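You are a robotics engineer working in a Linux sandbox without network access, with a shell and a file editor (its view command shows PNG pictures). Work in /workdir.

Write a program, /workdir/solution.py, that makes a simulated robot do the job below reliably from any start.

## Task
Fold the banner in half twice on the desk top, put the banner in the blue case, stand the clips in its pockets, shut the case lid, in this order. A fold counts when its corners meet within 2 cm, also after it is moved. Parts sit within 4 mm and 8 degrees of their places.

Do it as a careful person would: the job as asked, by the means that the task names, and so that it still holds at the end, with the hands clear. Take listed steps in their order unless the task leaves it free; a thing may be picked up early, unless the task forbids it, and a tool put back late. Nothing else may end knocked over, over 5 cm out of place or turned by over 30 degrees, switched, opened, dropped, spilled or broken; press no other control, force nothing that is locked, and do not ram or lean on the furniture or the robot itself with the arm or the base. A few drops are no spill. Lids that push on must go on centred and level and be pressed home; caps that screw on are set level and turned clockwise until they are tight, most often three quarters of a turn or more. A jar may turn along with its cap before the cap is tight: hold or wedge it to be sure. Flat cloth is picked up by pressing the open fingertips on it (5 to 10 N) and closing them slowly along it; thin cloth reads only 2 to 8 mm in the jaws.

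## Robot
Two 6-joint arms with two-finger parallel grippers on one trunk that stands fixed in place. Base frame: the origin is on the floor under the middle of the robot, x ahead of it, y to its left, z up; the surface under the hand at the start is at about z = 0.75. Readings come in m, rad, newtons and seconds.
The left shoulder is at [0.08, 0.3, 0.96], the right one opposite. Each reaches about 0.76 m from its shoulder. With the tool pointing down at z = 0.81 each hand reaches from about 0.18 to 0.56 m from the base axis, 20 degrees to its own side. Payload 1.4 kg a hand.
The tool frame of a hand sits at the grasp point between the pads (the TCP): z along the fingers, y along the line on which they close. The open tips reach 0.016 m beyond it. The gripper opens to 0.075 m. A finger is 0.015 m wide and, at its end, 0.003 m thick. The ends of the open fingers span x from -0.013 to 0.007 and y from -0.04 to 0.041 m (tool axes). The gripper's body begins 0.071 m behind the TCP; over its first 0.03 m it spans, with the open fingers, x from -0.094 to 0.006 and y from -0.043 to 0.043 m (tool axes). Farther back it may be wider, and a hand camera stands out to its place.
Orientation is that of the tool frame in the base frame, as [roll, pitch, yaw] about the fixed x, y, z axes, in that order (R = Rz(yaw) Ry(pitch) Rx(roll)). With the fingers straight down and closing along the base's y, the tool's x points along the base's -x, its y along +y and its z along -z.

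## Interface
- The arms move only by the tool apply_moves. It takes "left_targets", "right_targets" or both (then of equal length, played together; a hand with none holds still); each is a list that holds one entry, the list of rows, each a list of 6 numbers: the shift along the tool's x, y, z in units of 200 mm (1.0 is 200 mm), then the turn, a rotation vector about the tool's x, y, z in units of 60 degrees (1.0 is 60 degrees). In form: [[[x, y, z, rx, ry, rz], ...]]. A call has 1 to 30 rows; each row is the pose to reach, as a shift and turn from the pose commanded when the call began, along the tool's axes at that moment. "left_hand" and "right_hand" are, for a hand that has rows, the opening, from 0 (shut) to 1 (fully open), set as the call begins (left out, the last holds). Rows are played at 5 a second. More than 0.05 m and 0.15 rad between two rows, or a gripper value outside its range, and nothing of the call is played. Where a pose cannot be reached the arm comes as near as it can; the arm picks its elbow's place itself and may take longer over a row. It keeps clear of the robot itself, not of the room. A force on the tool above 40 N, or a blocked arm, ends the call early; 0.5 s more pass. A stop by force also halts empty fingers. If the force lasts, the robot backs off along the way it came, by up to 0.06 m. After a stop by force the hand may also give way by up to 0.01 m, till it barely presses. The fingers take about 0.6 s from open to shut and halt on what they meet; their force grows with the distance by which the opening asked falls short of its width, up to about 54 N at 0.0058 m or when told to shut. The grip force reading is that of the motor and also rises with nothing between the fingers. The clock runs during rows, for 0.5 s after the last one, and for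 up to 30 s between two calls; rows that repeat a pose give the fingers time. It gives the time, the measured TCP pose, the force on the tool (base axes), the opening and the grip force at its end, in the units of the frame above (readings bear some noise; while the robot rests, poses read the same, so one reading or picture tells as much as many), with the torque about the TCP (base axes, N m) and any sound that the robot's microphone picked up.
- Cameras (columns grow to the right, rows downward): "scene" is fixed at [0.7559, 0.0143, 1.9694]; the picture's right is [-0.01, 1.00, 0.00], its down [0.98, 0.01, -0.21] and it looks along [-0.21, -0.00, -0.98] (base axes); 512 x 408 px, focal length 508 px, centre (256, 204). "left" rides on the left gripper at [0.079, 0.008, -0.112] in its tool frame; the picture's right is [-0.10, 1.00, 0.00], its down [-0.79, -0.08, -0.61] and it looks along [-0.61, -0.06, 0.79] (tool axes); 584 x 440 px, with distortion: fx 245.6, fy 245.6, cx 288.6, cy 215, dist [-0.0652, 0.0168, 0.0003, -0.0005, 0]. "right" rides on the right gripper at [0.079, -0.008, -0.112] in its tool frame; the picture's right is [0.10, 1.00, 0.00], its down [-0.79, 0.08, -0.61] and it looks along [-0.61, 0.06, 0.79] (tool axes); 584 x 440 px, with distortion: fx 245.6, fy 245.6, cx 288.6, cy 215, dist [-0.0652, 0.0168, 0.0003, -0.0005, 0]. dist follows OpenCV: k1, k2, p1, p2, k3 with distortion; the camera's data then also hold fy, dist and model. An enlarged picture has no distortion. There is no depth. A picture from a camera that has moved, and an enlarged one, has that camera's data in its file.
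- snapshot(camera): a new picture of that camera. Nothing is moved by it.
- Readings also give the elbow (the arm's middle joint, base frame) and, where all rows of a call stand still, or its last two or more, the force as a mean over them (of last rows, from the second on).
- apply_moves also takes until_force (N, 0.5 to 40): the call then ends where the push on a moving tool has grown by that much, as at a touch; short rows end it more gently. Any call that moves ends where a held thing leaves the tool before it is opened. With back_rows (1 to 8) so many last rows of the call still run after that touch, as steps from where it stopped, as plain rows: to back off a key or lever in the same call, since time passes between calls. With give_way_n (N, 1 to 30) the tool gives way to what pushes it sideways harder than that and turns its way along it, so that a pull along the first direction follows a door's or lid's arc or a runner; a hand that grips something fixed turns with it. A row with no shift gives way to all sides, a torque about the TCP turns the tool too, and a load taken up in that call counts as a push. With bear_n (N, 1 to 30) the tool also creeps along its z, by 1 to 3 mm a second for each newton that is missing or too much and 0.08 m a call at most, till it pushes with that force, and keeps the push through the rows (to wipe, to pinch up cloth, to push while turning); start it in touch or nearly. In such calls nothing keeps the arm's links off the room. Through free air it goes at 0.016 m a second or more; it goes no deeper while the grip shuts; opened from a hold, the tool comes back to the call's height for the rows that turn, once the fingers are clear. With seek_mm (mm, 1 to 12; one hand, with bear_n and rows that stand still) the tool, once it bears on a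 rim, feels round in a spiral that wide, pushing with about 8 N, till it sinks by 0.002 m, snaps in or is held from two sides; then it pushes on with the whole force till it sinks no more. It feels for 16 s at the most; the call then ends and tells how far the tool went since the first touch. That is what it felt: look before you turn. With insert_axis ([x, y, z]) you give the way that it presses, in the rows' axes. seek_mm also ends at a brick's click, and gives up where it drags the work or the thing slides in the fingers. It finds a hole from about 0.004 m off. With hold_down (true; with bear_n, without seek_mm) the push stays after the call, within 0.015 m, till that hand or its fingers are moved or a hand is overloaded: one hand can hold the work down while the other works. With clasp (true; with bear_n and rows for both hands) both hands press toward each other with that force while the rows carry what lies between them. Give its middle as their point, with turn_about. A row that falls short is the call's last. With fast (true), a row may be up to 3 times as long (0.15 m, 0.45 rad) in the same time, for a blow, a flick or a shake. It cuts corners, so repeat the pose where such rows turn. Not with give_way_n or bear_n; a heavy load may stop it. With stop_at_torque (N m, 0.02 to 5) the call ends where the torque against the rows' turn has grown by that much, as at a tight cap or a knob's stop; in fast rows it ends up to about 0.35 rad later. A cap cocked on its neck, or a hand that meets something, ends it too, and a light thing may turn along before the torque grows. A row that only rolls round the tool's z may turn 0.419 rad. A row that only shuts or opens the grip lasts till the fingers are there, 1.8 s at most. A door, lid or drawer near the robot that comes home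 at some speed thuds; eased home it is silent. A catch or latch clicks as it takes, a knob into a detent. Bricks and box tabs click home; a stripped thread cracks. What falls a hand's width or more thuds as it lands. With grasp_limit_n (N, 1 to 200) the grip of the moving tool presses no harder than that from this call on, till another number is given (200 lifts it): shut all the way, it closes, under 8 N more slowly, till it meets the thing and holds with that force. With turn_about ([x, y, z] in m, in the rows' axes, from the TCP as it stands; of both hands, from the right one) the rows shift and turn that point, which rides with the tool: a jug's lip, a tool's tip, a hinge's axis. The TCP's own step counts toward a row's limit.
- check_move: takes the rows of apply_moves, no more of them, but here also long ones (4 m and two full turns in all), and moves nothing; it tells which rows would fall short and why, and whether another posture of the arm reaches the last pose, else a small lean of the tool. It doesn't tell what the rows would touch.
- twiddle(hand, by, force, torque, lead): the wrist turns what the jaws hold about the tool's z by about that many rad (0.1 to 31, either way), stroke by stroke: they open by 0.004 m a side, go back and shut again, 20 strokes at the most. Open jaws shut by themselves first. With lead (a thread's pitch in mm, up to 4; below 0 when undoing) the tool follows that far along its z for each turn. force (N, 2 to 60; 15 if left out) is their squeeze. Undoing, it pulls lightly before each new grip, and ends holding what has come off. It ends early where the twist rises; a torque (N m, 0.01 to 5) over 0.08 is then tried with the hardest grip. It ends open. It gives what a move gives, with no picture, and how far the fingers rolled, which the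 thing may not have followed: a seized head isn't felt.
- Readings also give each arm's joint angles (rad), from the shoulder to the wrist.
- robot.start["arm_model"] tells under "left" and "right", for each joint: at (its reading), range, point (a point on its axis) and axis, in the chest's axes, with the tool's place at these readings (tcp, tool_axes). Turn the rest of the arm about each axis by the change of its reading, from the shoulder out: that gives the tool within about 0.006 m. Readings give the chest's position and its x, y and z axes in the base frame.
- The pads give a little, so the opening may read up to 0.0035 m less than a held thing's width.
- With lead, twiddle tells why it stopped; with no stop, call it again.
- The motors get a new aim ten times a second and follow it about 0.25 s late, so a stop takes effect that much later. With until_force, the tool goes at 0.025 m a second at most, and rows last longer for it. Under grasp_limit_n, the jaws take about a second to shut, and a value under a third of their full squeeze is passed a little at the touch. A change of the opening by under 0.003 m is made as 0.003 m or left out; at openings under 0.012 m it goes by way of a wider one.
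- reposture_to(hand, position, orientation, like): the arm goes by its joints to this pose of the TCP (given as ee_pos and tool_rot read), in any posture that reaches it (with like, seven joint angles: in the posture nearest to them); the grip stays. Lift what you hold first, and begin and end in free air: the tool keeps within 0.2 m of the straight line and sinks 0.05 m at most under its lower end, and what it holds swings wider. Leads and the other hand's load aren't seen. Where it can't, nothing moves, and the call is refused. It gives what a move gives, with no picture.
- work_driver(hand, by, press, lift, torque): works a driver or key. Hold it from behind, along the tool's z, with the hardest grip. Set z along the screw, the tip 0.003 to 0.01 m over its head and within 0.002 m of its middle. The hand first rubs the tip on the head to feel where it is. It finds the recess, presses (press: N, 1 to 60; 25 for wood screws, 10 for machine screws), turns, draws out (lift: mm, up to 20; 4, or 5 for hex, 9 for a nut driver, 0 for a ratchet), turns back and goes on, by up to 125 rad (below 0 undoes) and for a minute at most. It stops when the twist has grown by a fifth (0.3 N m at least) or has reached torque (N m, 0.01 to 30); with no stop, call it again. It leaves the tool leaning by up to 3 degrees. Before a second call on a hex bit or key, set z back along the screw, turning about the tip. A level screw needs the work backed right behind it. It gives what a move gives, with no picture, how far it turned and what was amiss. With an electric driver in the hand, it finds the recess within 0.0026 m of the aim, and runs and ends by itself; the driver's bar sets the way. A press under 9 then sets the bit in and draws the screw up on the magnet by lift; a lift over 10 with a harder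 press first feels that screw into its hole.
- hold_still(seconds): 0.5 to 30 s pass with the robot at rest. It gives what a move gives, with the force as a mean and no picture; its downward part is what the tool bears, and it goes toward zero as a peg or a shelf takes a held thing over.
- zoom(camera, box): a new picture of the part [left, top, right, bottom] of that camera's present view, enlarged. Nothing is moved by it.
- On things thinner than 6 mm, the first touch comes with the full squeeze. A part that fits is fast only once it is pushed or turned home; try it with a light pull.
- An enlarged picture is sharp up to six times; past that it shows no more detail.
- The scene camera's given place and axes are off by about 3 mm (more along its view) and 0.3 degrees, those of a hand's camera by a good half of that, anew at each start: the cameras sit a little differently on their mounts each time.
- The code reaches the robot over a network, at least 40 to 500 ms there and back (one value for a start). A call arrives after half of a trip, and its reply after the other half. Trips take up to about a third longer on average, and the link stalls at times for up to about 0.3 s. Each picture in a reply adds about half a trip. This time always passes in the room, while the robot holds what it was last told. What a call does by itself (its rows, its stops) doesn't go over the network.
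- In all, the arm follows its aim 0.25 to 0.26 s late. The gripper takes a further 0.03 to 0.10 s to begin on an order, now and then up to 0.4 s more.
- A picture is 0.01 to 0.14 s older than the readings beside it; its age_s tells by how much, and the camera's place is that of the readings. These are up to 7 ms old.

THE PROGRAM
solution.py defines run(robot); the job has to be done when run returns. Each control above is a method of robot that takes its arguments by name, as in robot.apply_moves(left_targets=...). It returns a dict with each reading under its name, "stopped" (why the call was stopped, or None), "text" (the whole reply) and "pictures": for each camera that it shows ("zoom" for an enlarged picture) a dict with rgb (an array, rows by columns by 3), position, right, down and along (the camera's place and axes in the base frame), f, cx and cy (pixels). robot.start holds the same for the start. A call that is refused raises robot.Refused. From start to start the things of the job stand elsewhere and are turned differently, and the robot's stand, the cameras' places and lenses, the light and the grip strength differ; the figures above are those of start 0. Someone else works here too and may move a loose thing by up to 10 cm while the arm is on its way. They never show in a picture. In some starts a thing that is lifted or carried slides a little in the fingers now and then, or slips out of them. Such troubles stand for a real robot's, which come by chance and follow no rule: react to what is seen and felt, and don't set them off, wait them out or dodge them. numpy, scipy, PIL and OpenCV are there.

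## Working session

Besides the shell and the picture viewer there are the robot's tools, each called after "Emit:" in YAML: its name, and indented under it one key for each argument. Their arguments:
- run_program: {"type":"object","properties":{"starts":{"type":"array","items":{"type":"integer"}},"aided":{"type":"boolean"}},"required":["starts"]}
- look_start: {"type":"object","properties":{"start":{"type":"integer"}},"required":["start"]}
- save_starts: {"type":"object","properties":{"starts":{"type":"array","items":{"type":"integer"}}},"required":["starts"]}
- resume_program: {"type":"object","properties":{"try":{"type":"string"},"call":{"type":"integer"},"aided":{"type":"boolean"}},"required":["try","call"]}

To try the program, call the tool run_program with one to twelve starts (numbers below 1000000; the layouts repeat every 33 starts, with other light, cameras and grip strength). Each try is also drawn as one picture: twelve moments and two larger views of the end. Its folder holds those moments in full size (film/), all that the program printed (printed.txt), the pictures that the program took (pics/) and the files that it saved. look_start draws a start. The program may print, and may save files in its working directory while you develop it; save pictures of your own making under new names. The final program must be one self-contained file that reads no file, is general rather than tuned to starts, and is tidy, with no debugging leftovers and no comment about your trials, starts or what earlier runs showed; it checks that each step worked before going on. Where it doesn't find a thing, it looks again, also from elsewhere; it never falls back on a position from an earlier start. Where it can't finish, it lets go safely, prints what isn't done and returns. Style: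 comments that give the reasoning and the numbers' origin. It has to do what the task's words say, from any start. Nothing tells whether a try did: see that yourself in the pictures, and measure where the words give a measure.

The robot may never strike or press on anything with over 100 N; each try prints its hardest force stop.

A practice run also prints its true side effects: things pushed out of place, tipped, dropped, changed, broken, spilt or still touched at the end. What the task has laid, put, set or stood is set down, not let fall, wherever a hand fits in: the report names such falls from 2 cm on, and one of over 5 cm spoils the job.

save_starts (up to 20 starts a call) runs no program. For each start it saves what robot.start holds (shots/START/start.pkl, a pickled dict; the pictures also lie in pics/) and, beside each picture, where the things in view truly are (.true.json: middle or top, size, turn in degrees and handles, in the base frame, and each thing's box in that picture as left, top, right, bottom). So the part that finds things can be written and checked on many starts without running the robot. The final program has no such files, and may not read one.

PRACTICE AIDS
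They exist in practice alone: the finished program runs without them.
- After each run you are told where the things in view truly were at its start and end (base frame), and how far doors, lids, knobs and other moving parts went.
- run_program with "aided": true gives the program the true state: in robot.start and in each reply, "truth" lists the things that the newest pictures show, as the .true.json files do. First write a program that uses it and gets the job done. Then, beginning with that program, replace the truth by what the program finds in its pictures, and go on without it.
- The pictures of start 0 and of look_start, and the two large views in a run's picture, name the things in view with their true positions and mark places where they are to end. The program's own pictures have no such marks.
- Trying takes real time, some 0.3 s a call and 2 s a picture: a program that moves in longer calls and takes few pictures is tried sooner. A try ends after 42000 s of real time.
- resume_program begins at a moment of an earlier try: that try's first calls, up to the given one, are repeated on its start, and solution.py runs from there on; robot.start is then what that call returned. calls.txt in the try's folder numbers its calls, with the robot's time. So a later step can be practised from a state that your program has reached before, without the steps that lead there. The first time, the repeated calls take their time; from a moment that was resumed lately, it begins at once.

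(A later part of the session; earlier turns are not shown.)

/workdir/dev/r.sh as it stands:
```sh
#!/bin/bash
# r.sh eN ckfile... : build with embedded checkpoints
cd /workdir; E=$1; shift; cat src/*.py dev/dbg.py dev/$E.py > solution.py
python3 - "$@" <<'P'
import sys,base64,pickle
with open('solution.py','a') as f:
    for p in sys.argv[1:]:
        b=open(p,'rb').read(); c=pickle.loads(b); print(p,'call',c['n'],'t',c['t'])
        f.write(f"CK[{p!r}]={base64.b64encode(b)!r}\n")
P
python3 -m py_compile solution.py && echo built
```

```bash
cd /workdir && ls && ls runs | tail -5 && wc -l src/*.py solution.py && cat dev/e25.tpl && cat dev/v.sh && cat dev/e26.py
```

```text
__pycache__
dev
old
pics
runs
shots
solution.py
src
src_v1
src_v2
src_v3
src_v4
src_v5
src_v6
src_v7
src_v8
src_v9
start0
v
035_start7
036_start7
037_start7
038_start7
039_start7
   398 src/10_motion.py
   109 src/20_pictures.py
   132 src/25_fitting.py
    72 src/27_models.py
   170 src/30_bannerview.py
    62 src/35_clipview.py
   170 src/40_eyes.py
    91 src/45_calibration.py
    98 src/48_crew.py
   301 src/50_cloth.py
   256 src/55_spread.py
   176 src/60_fold.py
    95 src/65_stow.py
   266 src/70_clips.py
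   106 src/80_lid.py
    31 src/90_run.py
  2789 solution.py
  5322 total
def main(robot):
    global CREASE_IN,RIDGE_RISE
    CAP[0]=720
    a,e=begin(robot)
    if CK:
        a.adrift|=set(HANDS)
        for h in HANDS: a.regain(h)
    clips,cloth=ClipHands(a,e),Stower(a,e)
    VARIANT
    flat=cloth.measure() if CK else cloth.spread(clips.clear_lane)
    strip=cloth.fold_once(flat)
    packet=strip and cloth.fold_again(strip)
    if packet: log('STOW RESULT',cloth.stow(packet))
    cloth.let_go()
#!/bin/bash
# v.sh template "python statements" ck
cd /workdir; python3 - "$1" "$2" <<'P'
import sys
open('dev/evar.py','w').write(open(f'dev/{sys.argv[1]}.tpl').read().replace('VARIANT',sys.argv[2]+f'; log({sys.argv[2]!r})'))
P
dev/r.sh evar ${3-runs/031_start7/ck_flat.pkl}
def main(robot):
    CAP[0]=760
    _job(robot)
```

Emit:
resume_program:
  try: "031_start7"
  call: 175
  aided: true

```text
start 7: the program ran to its end; ended at 444 s after 107 calls; force stops 0; side effects: none; picture: runs/040_start7/film.png
truly, at the start (base frame, m): banner middle [0.59, 0.12, 0.768], its own corners [[0.455, 0.172, 0.764], [0.521, 0.113, 0.752], [0.703, 0.124, 0.751], [0.7, 0.203, 0.751]], 29% lying open; desk top top [0.535, 0.01, 0.75], turned -90.0 degrees; banner case top [0.466, -0.315, 0.754], turned -90.0 degrees; orange banner clip middle [0.304, 0.394, 0.765], turned 3.0 degrees; orange banner clip middle [0.606, 0.417, 0.765], turned -67.0 degrees; orange banner clip middle [0.298, 0.315, 0.765], turned -77.0 degrees; orange banner clip middle [0.426, 0.386, 0.765], turned 152.0 degrees; case lid middle [0.601, -0.315, 0.924], turned to 105.0 degrees (shut 0.0, open 105.0); blue case middle [0.435, -0.315, 0.772], turned -90.0 degrees
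truly, at the end (base frame, m): banner middle [0.46, -0.281, 0.758], its own corners [[0.382, -0.209, 0.755], [0.414, -0.192, 0.787], [0.397, -0.191, 0.783], [0.396, -0.191, 0.782]], 25% lying open; desk top top [0.535, 0.01, 0.75], turned -90.0 degrees; banner case top [0.466, -0.315, 0.754], turned -90.0 degrees; orange banner clip middle [0.304, 0.467, 0.765], turned 37.0 degrees; orange banner clip middle [0.606, 0.417, 0.765], turned -67.0 degrees; orange banner clip middle [0.374, 0.471, 0.765], turned 30.0 degrees; orange banner clip middle [0.446, 0.475, 0.765], turned -154.0 degrees; case lid middle [0.601, -0.315, 0.924], turned to 105.0 degrees (shut 0.0, open 105.0); blue case middle [0.435, -0.315, 0.772], turned -90.0 degrees
truly, parts that move: case lid turns from 0 (shut) to 105 (open) degrees: 105 at the start, 105 to 105 on the way, 105 at the end; right cable flap turns from 0 (shut) to 100 (open) degrees: -0 at the start, -0 to -0 on the way, -0 at the end
```

```bash
cd /workdir && tail -n +9 runs/040_start7/log.txt | cut -c1-260; ls runs/040_start7
```

```text
[310.0|256]    down [[-126,203,-12],[-121,209,-12],[-118,-209,-12],[-121,-207,-12]] span 377
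[318.6|295] sheet [355,138] -0.0 w 416 d [146,147,147,147,146] ext [149,419] corners [('4', 91), ('4', 89)] A 0.061
[318.6|295] FOLD1 true 7 True top-bottom l,r ['[5,5,0]', '[-3,2,0]'] [[-1,203,1],[4,208,1],[8,-208,1],[5,-206,1]]
[318.6|295] checkpoint fold1_406 406
[318.6|298] plan [489,137] 0 [373,138] [(-0.15, -0.6), (np.float64(0.75), 0.0)] [375,209] -1.35 1.8
[335.5|397] pinch l [508,137] ang 180 yaw -0 tilt 0.0 askew 90  press -1,1,-1 shut -6,1,-1 up -1,-2,21 gap 0.0017
[343.2|437]   keel ridge [[16,194,1],[18,200,1],[29,-198,1],[27,-195,1]] [0.0396, 0.0403]
[347.9|448]    hover r [-2,0,-2]
[356.4|489]    risen 13 [0,0,0]
[362.4|521]    shut [1,1,0] 0.003
[362.4|524]   keel right [[3,180,1],[4,185,1],[25,-194,1],[23,-192,1]] [0.0396, 0.003]
[368.1|565]    hover l [1,0,1]
[378.7|643]    risen 4 [0,1,0]
[382.9|672]    shut [-3,1,-1] 0.0017
[382.9|676]   keel left [[3,180,1],[4,185,1],[25,-194,1],[23,-192,1]] [0.0017, 0.003]
[393.9|770]    still [[-13,-56,-198],[3,-43,-208],[3,-54,-211],[11,-59,-201]] span 115
[405.9|871]    down [[-176,-55,-13],[-180,-51,-14],[-179,-61,-15],[-166,-70,-15]] span 113
[413.5|916] sheet [385,200] -1.38 w 165 d [192,202,202,204,209] ext [209,161] corners [('11', 84), ('11', 85)] A 0.03
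[413.5|916] FOLD2 true 23 True [[4,-65,3],[-1,-61,2],[2,-71,1],[15,-78,1]]
[413.5|916] checkpoint fold2_470 470
[413.5|918] case [430,-315] [ -0.3 104.8] 0.92
[413.5|918] STOW ('[423,1]', 0.3) [0.0, 0.0, 0.0, 0.0, 0.0]
[426.7|983] pinch r [423,1] ang 180 yaw 11 tilt 0.3 askew 0  press 2,0,8 shut -9,-4,5 up 34,0,19 gap 0.0036
[426.7|991]    lifted [[15,-31,-25],[17,-28,-25],[15,-27,-25],[15,-29,-25]] [40,14,15,23]
[443.6|1125] case [430,-315] [ -0.3 104.8] 0.93
[443.6|1127] sheet [456,-211] -1.58 w 156 d [175,179,169,170,174] ext [180,157] corners [('1', 88), ('2', 87)] A 0.026
[443.6|1127] STOWED x [-53,104] y [-76,104] [0.0, 0.0, 0.0, 0.0, 0.0]
[443.6|1127] FOLD3 true 48 () [[-1,-74,5],[-19,-43,37],[-20,-60,33],[-20,-61,32]]
[443.6|1127] checkpoint fold3_488 488
[443.6|1127] STOW RESULT True
calls.txt
ck_flat_385.pkl
ck_fold1_406.pkl
ck_fold2_470.pkl
ck_fold3_488.pkl
film
film.png
log.txt
pics
printed.txt
shot01.jpg
shot02.jpg
shot03.jpg
solution.py
view01.jpg
view02.jpg
view03.jpg
view04.jpg
view05.jpg
```

View /workdir/runs/040_start7/film.png

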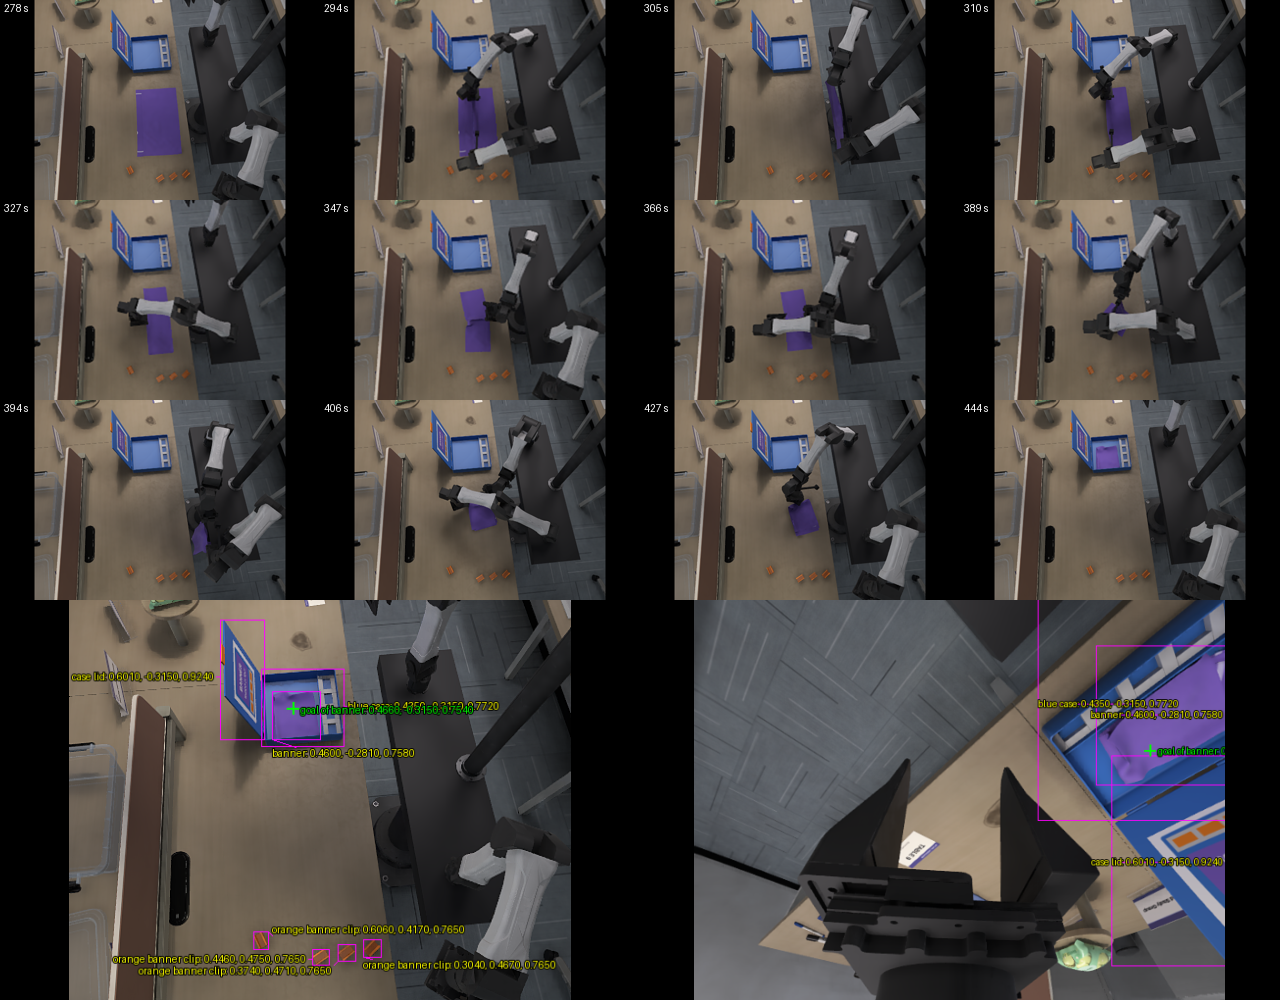

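```bash
cd /workdir && cat src/60_fold.py src/65_stow.py src/90_run.py
```

```text
# ---------------------------------------------------------------------------------------------
# Folding
# ---------------------------------------------------------------------------------------------

OVERDRAW = 0.03  # the folded banner is drawn on by this much while it is laid down, which pulls it straight
CREASE_IN = 0.009  # the fingers' middle keeps this far inside the crease, so that they take it and not the upper layer alone
RIDGE_RISE = 0.005  # of the fingertips over the flat cloth, which they must not drag along
RIDGE_GAPS = (0.0011, 0.007)  # a ridge that is shut flat reads 2 to 4 mm; one with a flat top, 12 mm or more


class Astride:
    """A way for a hand to stand astride the ridge across the strip, this far from the strip's open side.

    The hands are so near each other that they have to tilt apart along the ridge and to lean to their own sides.
    """

    def __init__(self, hand, strip, ahead, opening, tilt, lean):
        self.hand, self.place, self.opening, self.tilt = hand, strip.point(ahead), opening, tilt
        self.axes = yawed(strip.slant) @ turn([-SIDE[hand] * lean, 0, 0]) @ tool(0, tilt)
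        # The right hand takes the ridge first, and by leaning would twist it.
        self.cost = (3 if hand == "right" else 1) * lean + 0.4 * abs(tilt)

    def pose(self, height, shut=0.0):
        """The pose with the lowest corner of the fingertips this far above the desk, once they have shut by that share."""
        corner = (1 - shut) * self.opening / 2 * abs(self.axes[2, 1]) + 0.007 * abs(self.axes[2, 0])
        return at(self.place, height + corner) - TIP * self.axes[:, 2], self.axes

    def is_possible(self):
        return all(joint_room(self.hand, *pose) > 0.08 and off_trunk(self.hand, pose) > TRUNK_ROOM and off_desk(self.hand, pose) > 0.008
                   for pose in (self.pose(RIDGE_RISE, 1), self.pose(0.035)))


class Folder(Spreader):
    """Each fold: pinch a pleat at both ends of its line and lift it, so that the halves hang down alike, then lay them down.

    The corners are never gripped: they hang free and trail side by side.
    """

    def drawing_up(self, grasp, lane):
        """Stations that let the hanging halves down before the desk's edge, draw them up over it and round into a lane.

        Set down on the desk's top instead, the lower half's edge would often be tucked under.
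        """
        drop, inside = grasp.drop, np.sign(lane.slant) * (grasp.span / 2 + PLEAT_INSET)
        pivot = lane.point(-OVERDRAW, inside)
        slants = np.linspace(0, lane.slant, 1 + int(np.ceil(abs(lane.slant) / 0.3)))
        arc = [Lane(pivot - inside * across(heading(slant)), slant) for slant in slants]
        brink = self.edge - arc[0].origin[0]
        # Where the gap before the desk is narrow, the hands lean away from the robot's beam.
        lean = 10 * max(0.0, BEAM_X + 0.045 - self.edge + self.overhang)
        over = [(brink - self.overhang, drop + 0.04, lean), (brink - self.overhang, drop - 0.04, lean), (brink + 0.3 * drop, drop - 0.045)]
        # The heights follow the curve in which a dragged cloth hangs.
        down = [(0.82 * drop - OVERDRAW / 2, 0.42 * drop), (drop - 0.012, 0.025), (drop, 0.012)]
        return ([(arc[0], *station) for station in over] + [(way, 0.58 * drop, 0.68 * drop) for way in arc]
                + [(lane, *station) for station in down])

    def best_fold_lane(self, grasp, lanes, onward, least=np.inf):
        def hardest(lane):
            stations = self.drawing_up(grasp, lane)
            return stations[-1], stations[-3], stations[-4]

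        return self.best_lane(grasp, lanes, hardest, onward, least)

    def lay_folded(self, grasp, lane):
        """Lift the pleat that both hands hold and lay the halves down in the lane. Returns whether they held on."""
        arms, stations = self.arms, self.drawing_up(grasp, lane)
        # Up on the spot at first, so that neither half is rolled over on the desk.
        spot = self.hands_lane()
        if not (self.hang(grasp, Lane(spot.origin, 0.3 * spot.slant), 0, 0.8 * grasp.drop, 0.12)
                and self.hang(grasp, *stations[0][:3]) and self.carry([arms.aim], wait=5)):
            return False
        dbg_halves(self, 'still', stations[0][0])
        if not self.carry([grasp.poses(*station) for station in stations[1:]], 0.1):
            return False
        dbg_halves(self, 'down', lane)
        self.release(dict.fromkeys(HANDS, lane.ahead), 0.04)
        return True

    def fold_once(self, sheet):
        """Long side onto long side. Returns the strip if the corners meet, else None."""
        best, least = None, np.inf
        onward = lru_cache(None)(lambda lane: np.mean([pinching_cost(self.ridge_grips(Lane(lane.origin + off, 0.0), SHORT / 2)) for off in (-0.01, 0.01)]))
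        lanes = self.lanes((LONG, LONG), SHORT / 2, [0.0], (0.035, 0.06, 0.09, 0.12))
        for pinches in islice(self.pairs(sheet.on_sides(SHORT / 2), ON_FLAT, PLEAT), 8):
            grasp = Grasp.of(pinches, SHORT / 2 - PLEAT_HEIGHT)
            lane, cost = self.best_fold_lane(grasp, lanes, onward, least - pinching_cost(pinches))
            if lane:
                best, least = (pinches, grasp, lane), cost + pinching_cost(pinches)
        log('plan', best and ([(mm(p.tip.place), round(np.degrees(p.yaw)), p.tilt) for p in best[0]], mm(best[2].origin)), round(least, 1))
        laid = best and self.pinch(best[0], flat=True) and max(map(self.arms.gap, HANDS)) < RIDGE_GAPS[1] and self.lay_folded(*best[1:])
        self.let_go()
        strip = laid and self.measure()
        dbg_fold(self, 1, strip, LONG, SHORT / 2)
        return strip if strip and strip.is_neat(LONG, SHORT / 2) else None

    def packet_pinches(self, tip):
        """The right hand's pinches at the middle of the packet's side, tilted enough to pass the open lid, best first."""
        return [p for p in self.pinch_choices("right", tip, ON_PACKET, SCOOP, 4) if p.closing @ across(heading(p.yaw)) > 0 and p.tilt > 0.2]

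    def ridge_grips(self, strip, depth):
        """The best pleat at the middle of a strip's crease and the two hands' ways to take its ridge; empty if there are none."""
        crease = strip.ends(depth + PLEAT_INSET - CREASE_IN)[0]
        pleats = [p for p in self.pinch_choices("left", crease, ON_FLAT, MIDDLE, 2) if abs(p.yaw) < 1]
        leans = np.arange(0, 0.76, 0.15)
        rights = [Astride("right", strip, 0.018, ON_FLAT, *way) for way in product(leans, leans[:5])]
        lefts = [Astride("left", strip, depth - 0.012, ON_TIP, *way) for way in product((-0.3, -0.15, 0, 0.15), leans)]
        rights = [(right, arm_spheres("right", right.pose(RIDGE_RISE, 1))) for right in rights if right.is_possible()]
        lefts = [(left, [arm_spheres("left", left.pose(*stage)) for stage in ((RIDGE_RISE, 1), (0.03, 0), (0.09, 0))])
                 for left in lefts if left.is_possible()]
        pairs = [[right, left] for (right, holding), (left, coming) in product(rights, lefts)
                 if all(between_spheres(holding, stage) > ARM_ROOM + 0.005 for stage in coming)]
        return pleats[:1] + min(pairs, key=pinching_cost) if pleats and pairs else []

    def raise_ridge(self, pleat):
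        """A pleat in the crease draws both halves of the strip together, and leaves a ridge of both layers right across."""
        raised_it = self.pinch([pleat], flat=True)
        if raised_it:
            self.arms.go("left", pleat.pose(RIDGE_RISE + 0.003, shut=1), speed=0.08)
            self.release({"left": np.zeros(2)}, 0.04)
        self.let_go()
        return raised_it

    def take_ridge(self, astride):
        """Shut the fingers on the ridge just above the flat cloth: pressing, they would slide the upper layer over the lower."""
        arms, hand = self.arms, astride.hand
        if self.travel({hand: astride.pose(0.035)}, {hand: astride.opening}, 0.11, wait=1):
            return False
        arms.settle([hand], 0.003, 2)
        dbg_hover(self, hand); log('   hover', hand[0], mm(arms.pose(hand)[0] - arms.aim[hand][0]))
        # The desk is felt for, as the hand's height is known to no better than a centimetre.
        for height in np.arange(0.014, -0.03, -0.005):
            if arms.go(hand, astride.pose(height), speed=0.1):
                return False
            lag = arms.pose(hand)[0][2] - arms.aim[hand][0][2]
            if lag > 0.007:
                break
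        height += lag + RIDGE_RISE
        arms.go(hand, astride.pose(height), speed=0.05)
        arms.settle([hand], 0.0015, 3)
        dbg_hover(self, hand); log('   risen', mm(height), mm(arms.pose(hand)[0] - arms.aim[hand][0]))
        for shut in (1 / 3, 2 / 3, 1):
            arms.play({hand: [astride.pose(height, shut)]}, {hand: (1 - shut) * astride.opening}, grasp_limit_n=30, despite=("left the tool",))
        dbg_hover(self, hand); log('   shut', mm(arms.pose(hand)[0] - arms.aim[hand][0]), arms.gap(hand))
        return RIDGE_GAPS[0] < arms.gap(hand) < RIDGE_GAPS[1]

    def ease_of_stowing(self, lane):
        """What it costs to take the packet by its crease and to steer it into the case, where it lies in a lane."""
        crease = lane.ends(LONG / 2)[0]
        return pinching_cost(self.packet_pinches(crease)[:1]) + 2 * abs(lane.slant + np.pi / 2) + 5 * abs(crease.place[0] - self.case.place[0] - BAY_X)

    def fold_again(self, strip):
        """One end of the strip onto the other. Returns the packet if the corners meet, else None.

        From above, the fingers would catch only the upper layer at the open side. So the pleat is begun at the crease,
        where the layers are one, and stands right across before the hands take it.
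        """
        grips, laid = self.ridge_grips(strip, strip.depth), False
        if not grips:
            return None
        pleat, right, left = grips
        axes = {"left": tool(np.pi / 2, min(left.tilt, max(right.tilt, 0.45) - 0.75)), "right": tool(np.pi / 2, max(right.tilt, 0.45))}
        grasp = Grasp(axes, dict.fromkeys(HANDS, 0.0), LONG / 2 - PLEAT_HEIGHT).spanning(norm(left.place - right.place))
        lanes = self.lanes((SHORT / 2, SHORT / 2), LONG / 2, np.arange(-1.5, -0.5, 0.15), (0.04, 0.07, 0.1))
        lane, cost = self.best_fold_lane(grasp, lanes, self.ease_of_stowing)
        log('plan', mm(left.place), pleat.tilt, mm(right.place), [(round(k.tilt, 2), round(float(np.arcsin(k.axes[2, 1] / np.hypot(k.axes[2, 1], np.hypot(*k.axes[:2, 1])))), 2)) for k in (left, right)], mm(lane.origin), round(lane.slant, 2), round(cost, 1))
        if self.raise_ridge(pleat):
            dbg_keel(self, 'ridge', strip)
            laid = self.take_ridge(right)
            dbg_keel(self, 'right', strip)
            laid = laid and self.take_ridge(left)
            dbg_keel(self, 'left', strip)
            laid = laid and self.lay_folded(grasp, lane)
        self.let_go()
        packet = laid and self.measure(lane.slant)
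        dbg_fold(self, 2, packet, SHORT / 2, LONG / 2)
        return packet if packet and packet.is_neat(SHORT / 2, LONG / 2) else None
# ---------------------------------------------------------------------------------------------
# Putting the banner in the case
# ---------------------------------------------------------------------------------------------

STOW_HEIGHT = 0.108
TAIL_Y = 0.097  # where the packet's corners come to lie: it is 0.21 m long, in a case of 0.25 m


class Stower(Folder):
    """Takes the packet by the middle of its crease, all layers together, and draws it into the case."""

    def way_in(self, pinch, tail):
        """Poses that draw the packet over the wall, with this length trailing behind the fingers, and down to the floor.

        The hand stays high till the tail has dropped off the rim: lower, the tail would stand up against the wall and flip over.
        It keeps the tilt of its pinch, as a tilt would steer the cloth aside.
        """
        case = self.case
        axes = yawed(case.yaw) @ turn([0.2, 0, 0]) @ tool(0, pinch.tilt)
        start, rest = case.local(at(pinch.anchor, 0))[1], TAIL_Y - tail
        stations = [(max(start - 0.04, 0.19), 0.075), (0.14, STOW_HEIGHT), (CASE_INSIDE - 0.88 * tail, STOW_HEIGHT),
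                    (rest + 0.02, 0.06), (rest + 0.002, 0.028), (rest, CASE_FLOOR + 0.012)]
        return [(case.point([BAY_X, y, height]) - TIP * axes[:, 2], axes) for y, height in stations]

    def draw_in(self, packet):
        """The packet's lane leads toward the case, with the crease ahead."""
        def way_in(pinch):
            return self.way_in(pinch, (pinch.anchor - packet.origin) @ packet.ahead)

        def lack(pinch):
            return max(0.0, *(0.08 - joint_room("right", *pose) for pose in way_in(pinch)))

        self.locate_case()
        pinch = min(self.packet_pinches(packet.ends(packet.depth)[0]), key=lack, default=None)
        log('STOW', pinch and (mm(pinch.tip.place), pinch.tilt), dbg_print(packet))
        if pinch and self.pinch([pinch]):
            dbg_hung(self, 'lifted')
            stopped = self.arms.go("right", *way_in(pinch), speed=[0.1] * 2 + [0.06] * 4)
            if not stopped and self.holds("right"):
                self.release({"right": -0.8 * across(heading(self.case.yaw))})
        self.let_go()

    def look_at_case(self):
        """The banner in the case and beside it, and its outline in the case's frame."""
        self.locate_case()
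        low, high = self.case.place - 0.16, self.case.place + [0.16, 0.28]
        view = BannerView(self.eyes.desk(low, high), low, high, 0.008)
        return view, (view.line - self.case.place) @ yawed(self.case.yaw)[:2, :2]

    def is_stowed(self):
        """Whether the banner lies within the walls and clear of the pockets, with its layers still on one another."""
        view, outline = self.look_at_case()
        if not view.found:
            return False
        packet = Sheet(view, self.case.yaw - np.pi / 2)
        log('STOWED x', mm([outline[:, 0].min(), outline[:, 0].max()]), 'y', mm([outline[:, 1].min(), outline[:, 1].max()]), dbg_print(packet))
        dbg_fold(self, 3, packet)
        return (outline[:, 0].min() > DIVIDER_X[0] - 0.003 and np.abs(outline).max() < CASE_HALF + 0.003
                and packet.extent[0] > LONG / 2 - 0.045 and abs(packet.extent[1] - SHORT / 2) < 0.02)

    def take_out(self):
        """Lift the banner back onto the desk if any of it is in the case. Returns whether it was."""
        for attempt in range(4):
            view, outline = self.look_at_case()
            if np.abs(outline).max(1).min(initial=1) > CASE_HALF + 0.01:
                return attempt > 0
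            # The hand fits in the middle of the bay, and beside the case.
            x, y, _ = np.moveaxis(self.case.local(view.chart.points), -1, 0)
            free = (abs(x - 0.015) < 0.05) & (abs(y) < 0.06) | (abs(x) < 0.08) & (y > CASE_HALF + 0.07)
            depth = ndimage.distance_transform_edt(view.mask) * free
            place, ahead = view.chart.points[np.unravel_index(depth.argmax(), depth.shape)][:2], heading(self.case.yaw)
            tip = Tip.side(place - PLEAT_INSET * ahead, ahead)
            if depth.max() > 0 and self.pinch([Pinch("right", tip, self.case.yaw, 0.3, ON_TIP, LAYER)], flat=True):
                self.arms.go("right", upright("right", at(place - 0.05 * ahead, 0.36), self.case.yaw))
            self.let_go()
        raise Trouble("the banner lies badly in the case and would not come out")

    def stow(self, packet):
        """Returns whether the packet is in the case. If it is not, the banner is on the desk."""
        for _ in range(3):
            self.draw_in(packet)
            if self.is_stowed():
                return True
            packet = not self.take_out() and self.measure(packet.slant)
            if not (packet and packet.is_neat(SHORT / 2, LONG / 2)):
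                break
        return False

    def pack(self, make_room):
        """Spread, fold twice and stow. Whichever of these goes wrong, the banner is spread out anew."""
        while True:
            strip = self.fold_once(self.spread(make_room))
            packet = strip and self.fold_again(strip)
            if packet and self.stow(packet):
                return
# ---------------------------------------------------------------------------------------------
# The job
# ---------------------------------------------------------------------------------------------


def get_ready(crew):
    """Clear the scene camera's view, find the case, and learn from it how far off arms and cameras are."""
    arms = crew.arms
    arms.follow({hand: [raised(arms.aim[hand], 0.04), PARKED[hand]] for hand in HANDS}, 0.4)
    crew.locate_case()
    calibrate(crew.eyes)


def run(robot):
    arms = Arms(robot)
    eyes = Eyes(robot, arms)
    cloth, clips, lid = Stower(arms, eyes), ClipHands(arms, eyes), LidHand(arms, eyes)
    steps = [("find the case", lambda: get_ready(cloth)),
             ("fold the banner twice and put it in the case", lambda: cloth.pack(clips.clear_lane)),
             ("stand the clips in the pockets", clips.stand_clips),
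             ("shut the lid", lid.shut_lid)]
    for number, (_, step) in enumerate(steps):
        try:
            step()
        except (Trouble, robot.Refused) as trouble:
            print(f"Stopped, as {trouble}. Not done: " + "; ".join(name for name, _ in steps[number:]) + ".")
            with suppress(Trouble, robot.Refused):
                if eyes.case:
                    cloth.let_go()
            return
    print("The banner is folded and in the case, the clips stand in the pockets, and the lid is shut.")
```

```bash
cd /workdir && cat dev/shots.py dev/views.py; python3 - <<'P'
from PIL import Image
import glob
fs=sorted(glob.glob('runs/040_start7/view*.jpg'))+sorted(glob.glob('runs/040_start7/shot*.jpg'))
ims=[Image.open(f) for f in fs]
print([i.size for i in ims])
W=480
ims=[i.resize((W,int(i.size[1]*W/i.size[0]))) for i in ims]
H=max(i.size[1] for i in ims)
s=Image.new('RGB',(W*4,H*2))
for k,i in enumerate(ims): s.paste(i,((k%4)*W,(k//4)*H))
s.save('v/a.png')
P
```

```text
import sys,glob,cv2,numpy as np
R,cols,W=sys.argv[1],int(sys.argv[2]),int(sys.argv[3])
fs=[f for r in R.split(',') for f in sorted(glob.glob(f'/workdir/runs/{r}/'+(sys.argv[4] if len(sys.argv)>4 else 'shot*.jpg')))]
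ims=[]
for f in fs:
    i=cv2.imread(f); k=W/max(i.shape[:2]); i=cv2.resize(i,None,fx=k,fy=k,interpolation=cv2.INTER_AREA); o=np.zeros((W,W,3),np.uint8); o[:len(i),:i.shape[1]]=i[:W,:W]
    if '*' in R or ',' in R: cv2.putText(o,f.split('/')[-2][4:],(3,W-5),0,.45,(0,255,255),1)
    ims.append(o)
ims+=[ims[0]*0]*(-len(ims)%cols)
cv2.imwrite('/workdir/v/a.png',np.vstack([np.hstack(ims[k:k+cols]) for k in range(0,len(ims),cols)])); print(len(fs))
import sys,glob,cv2,numpy as np
# views.py RUN starts cols W : one row per start, duplicates dropped
R,S,cols,W=sys.argv[1],sys.argv[2].split(','),int(sys.argv[3]),int(sys.argv[4]); skip=int(sys.argv[5]) if len(sys.argv)>5 else 2
rows=[]; H=int(W*.66)
for s in S:
    ims=[];prev=None
    for f in sorted(glob.glob(f'/workdir/runs/{R}_start{s}/view*.jpg'))[skip:]:
        i=cv2.imread(f); k=W/i.shape[1]; i=cv2.resize(i,None,fx=k,fy=k,interpolation=cv2.INTER_AREA)
        o=np.zeros((H,W,3),np.uint8); o[:min(H,len(i))]=i[:H,:W]; o[-14:,:W//2]=i[-14:,:W//2]
        if prev is not None and (np.abs(o.astype(int)-prev).max(2)>40).mean()<0.004: continue
        prev=o.astype(int); o=o.copy(); cv2.putText(o,s,(W-25,H-4),0,.45,(0,255,255),1); ims.append(o)
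    rows+=ims
rows+=[rows[0]*0]*(-len(rows)%cols)
cv2.imwrite('/workdir/v/a.png',np.vstack([np.hstack(rows[k:k+cols]) for k in range(0,len(rows),cols)])); print(len(rows))
[(740, 570), (740, 570), (478, 208), (740, 570), (287, 236), (512, 408), (512, 408), (512, 408)]
```

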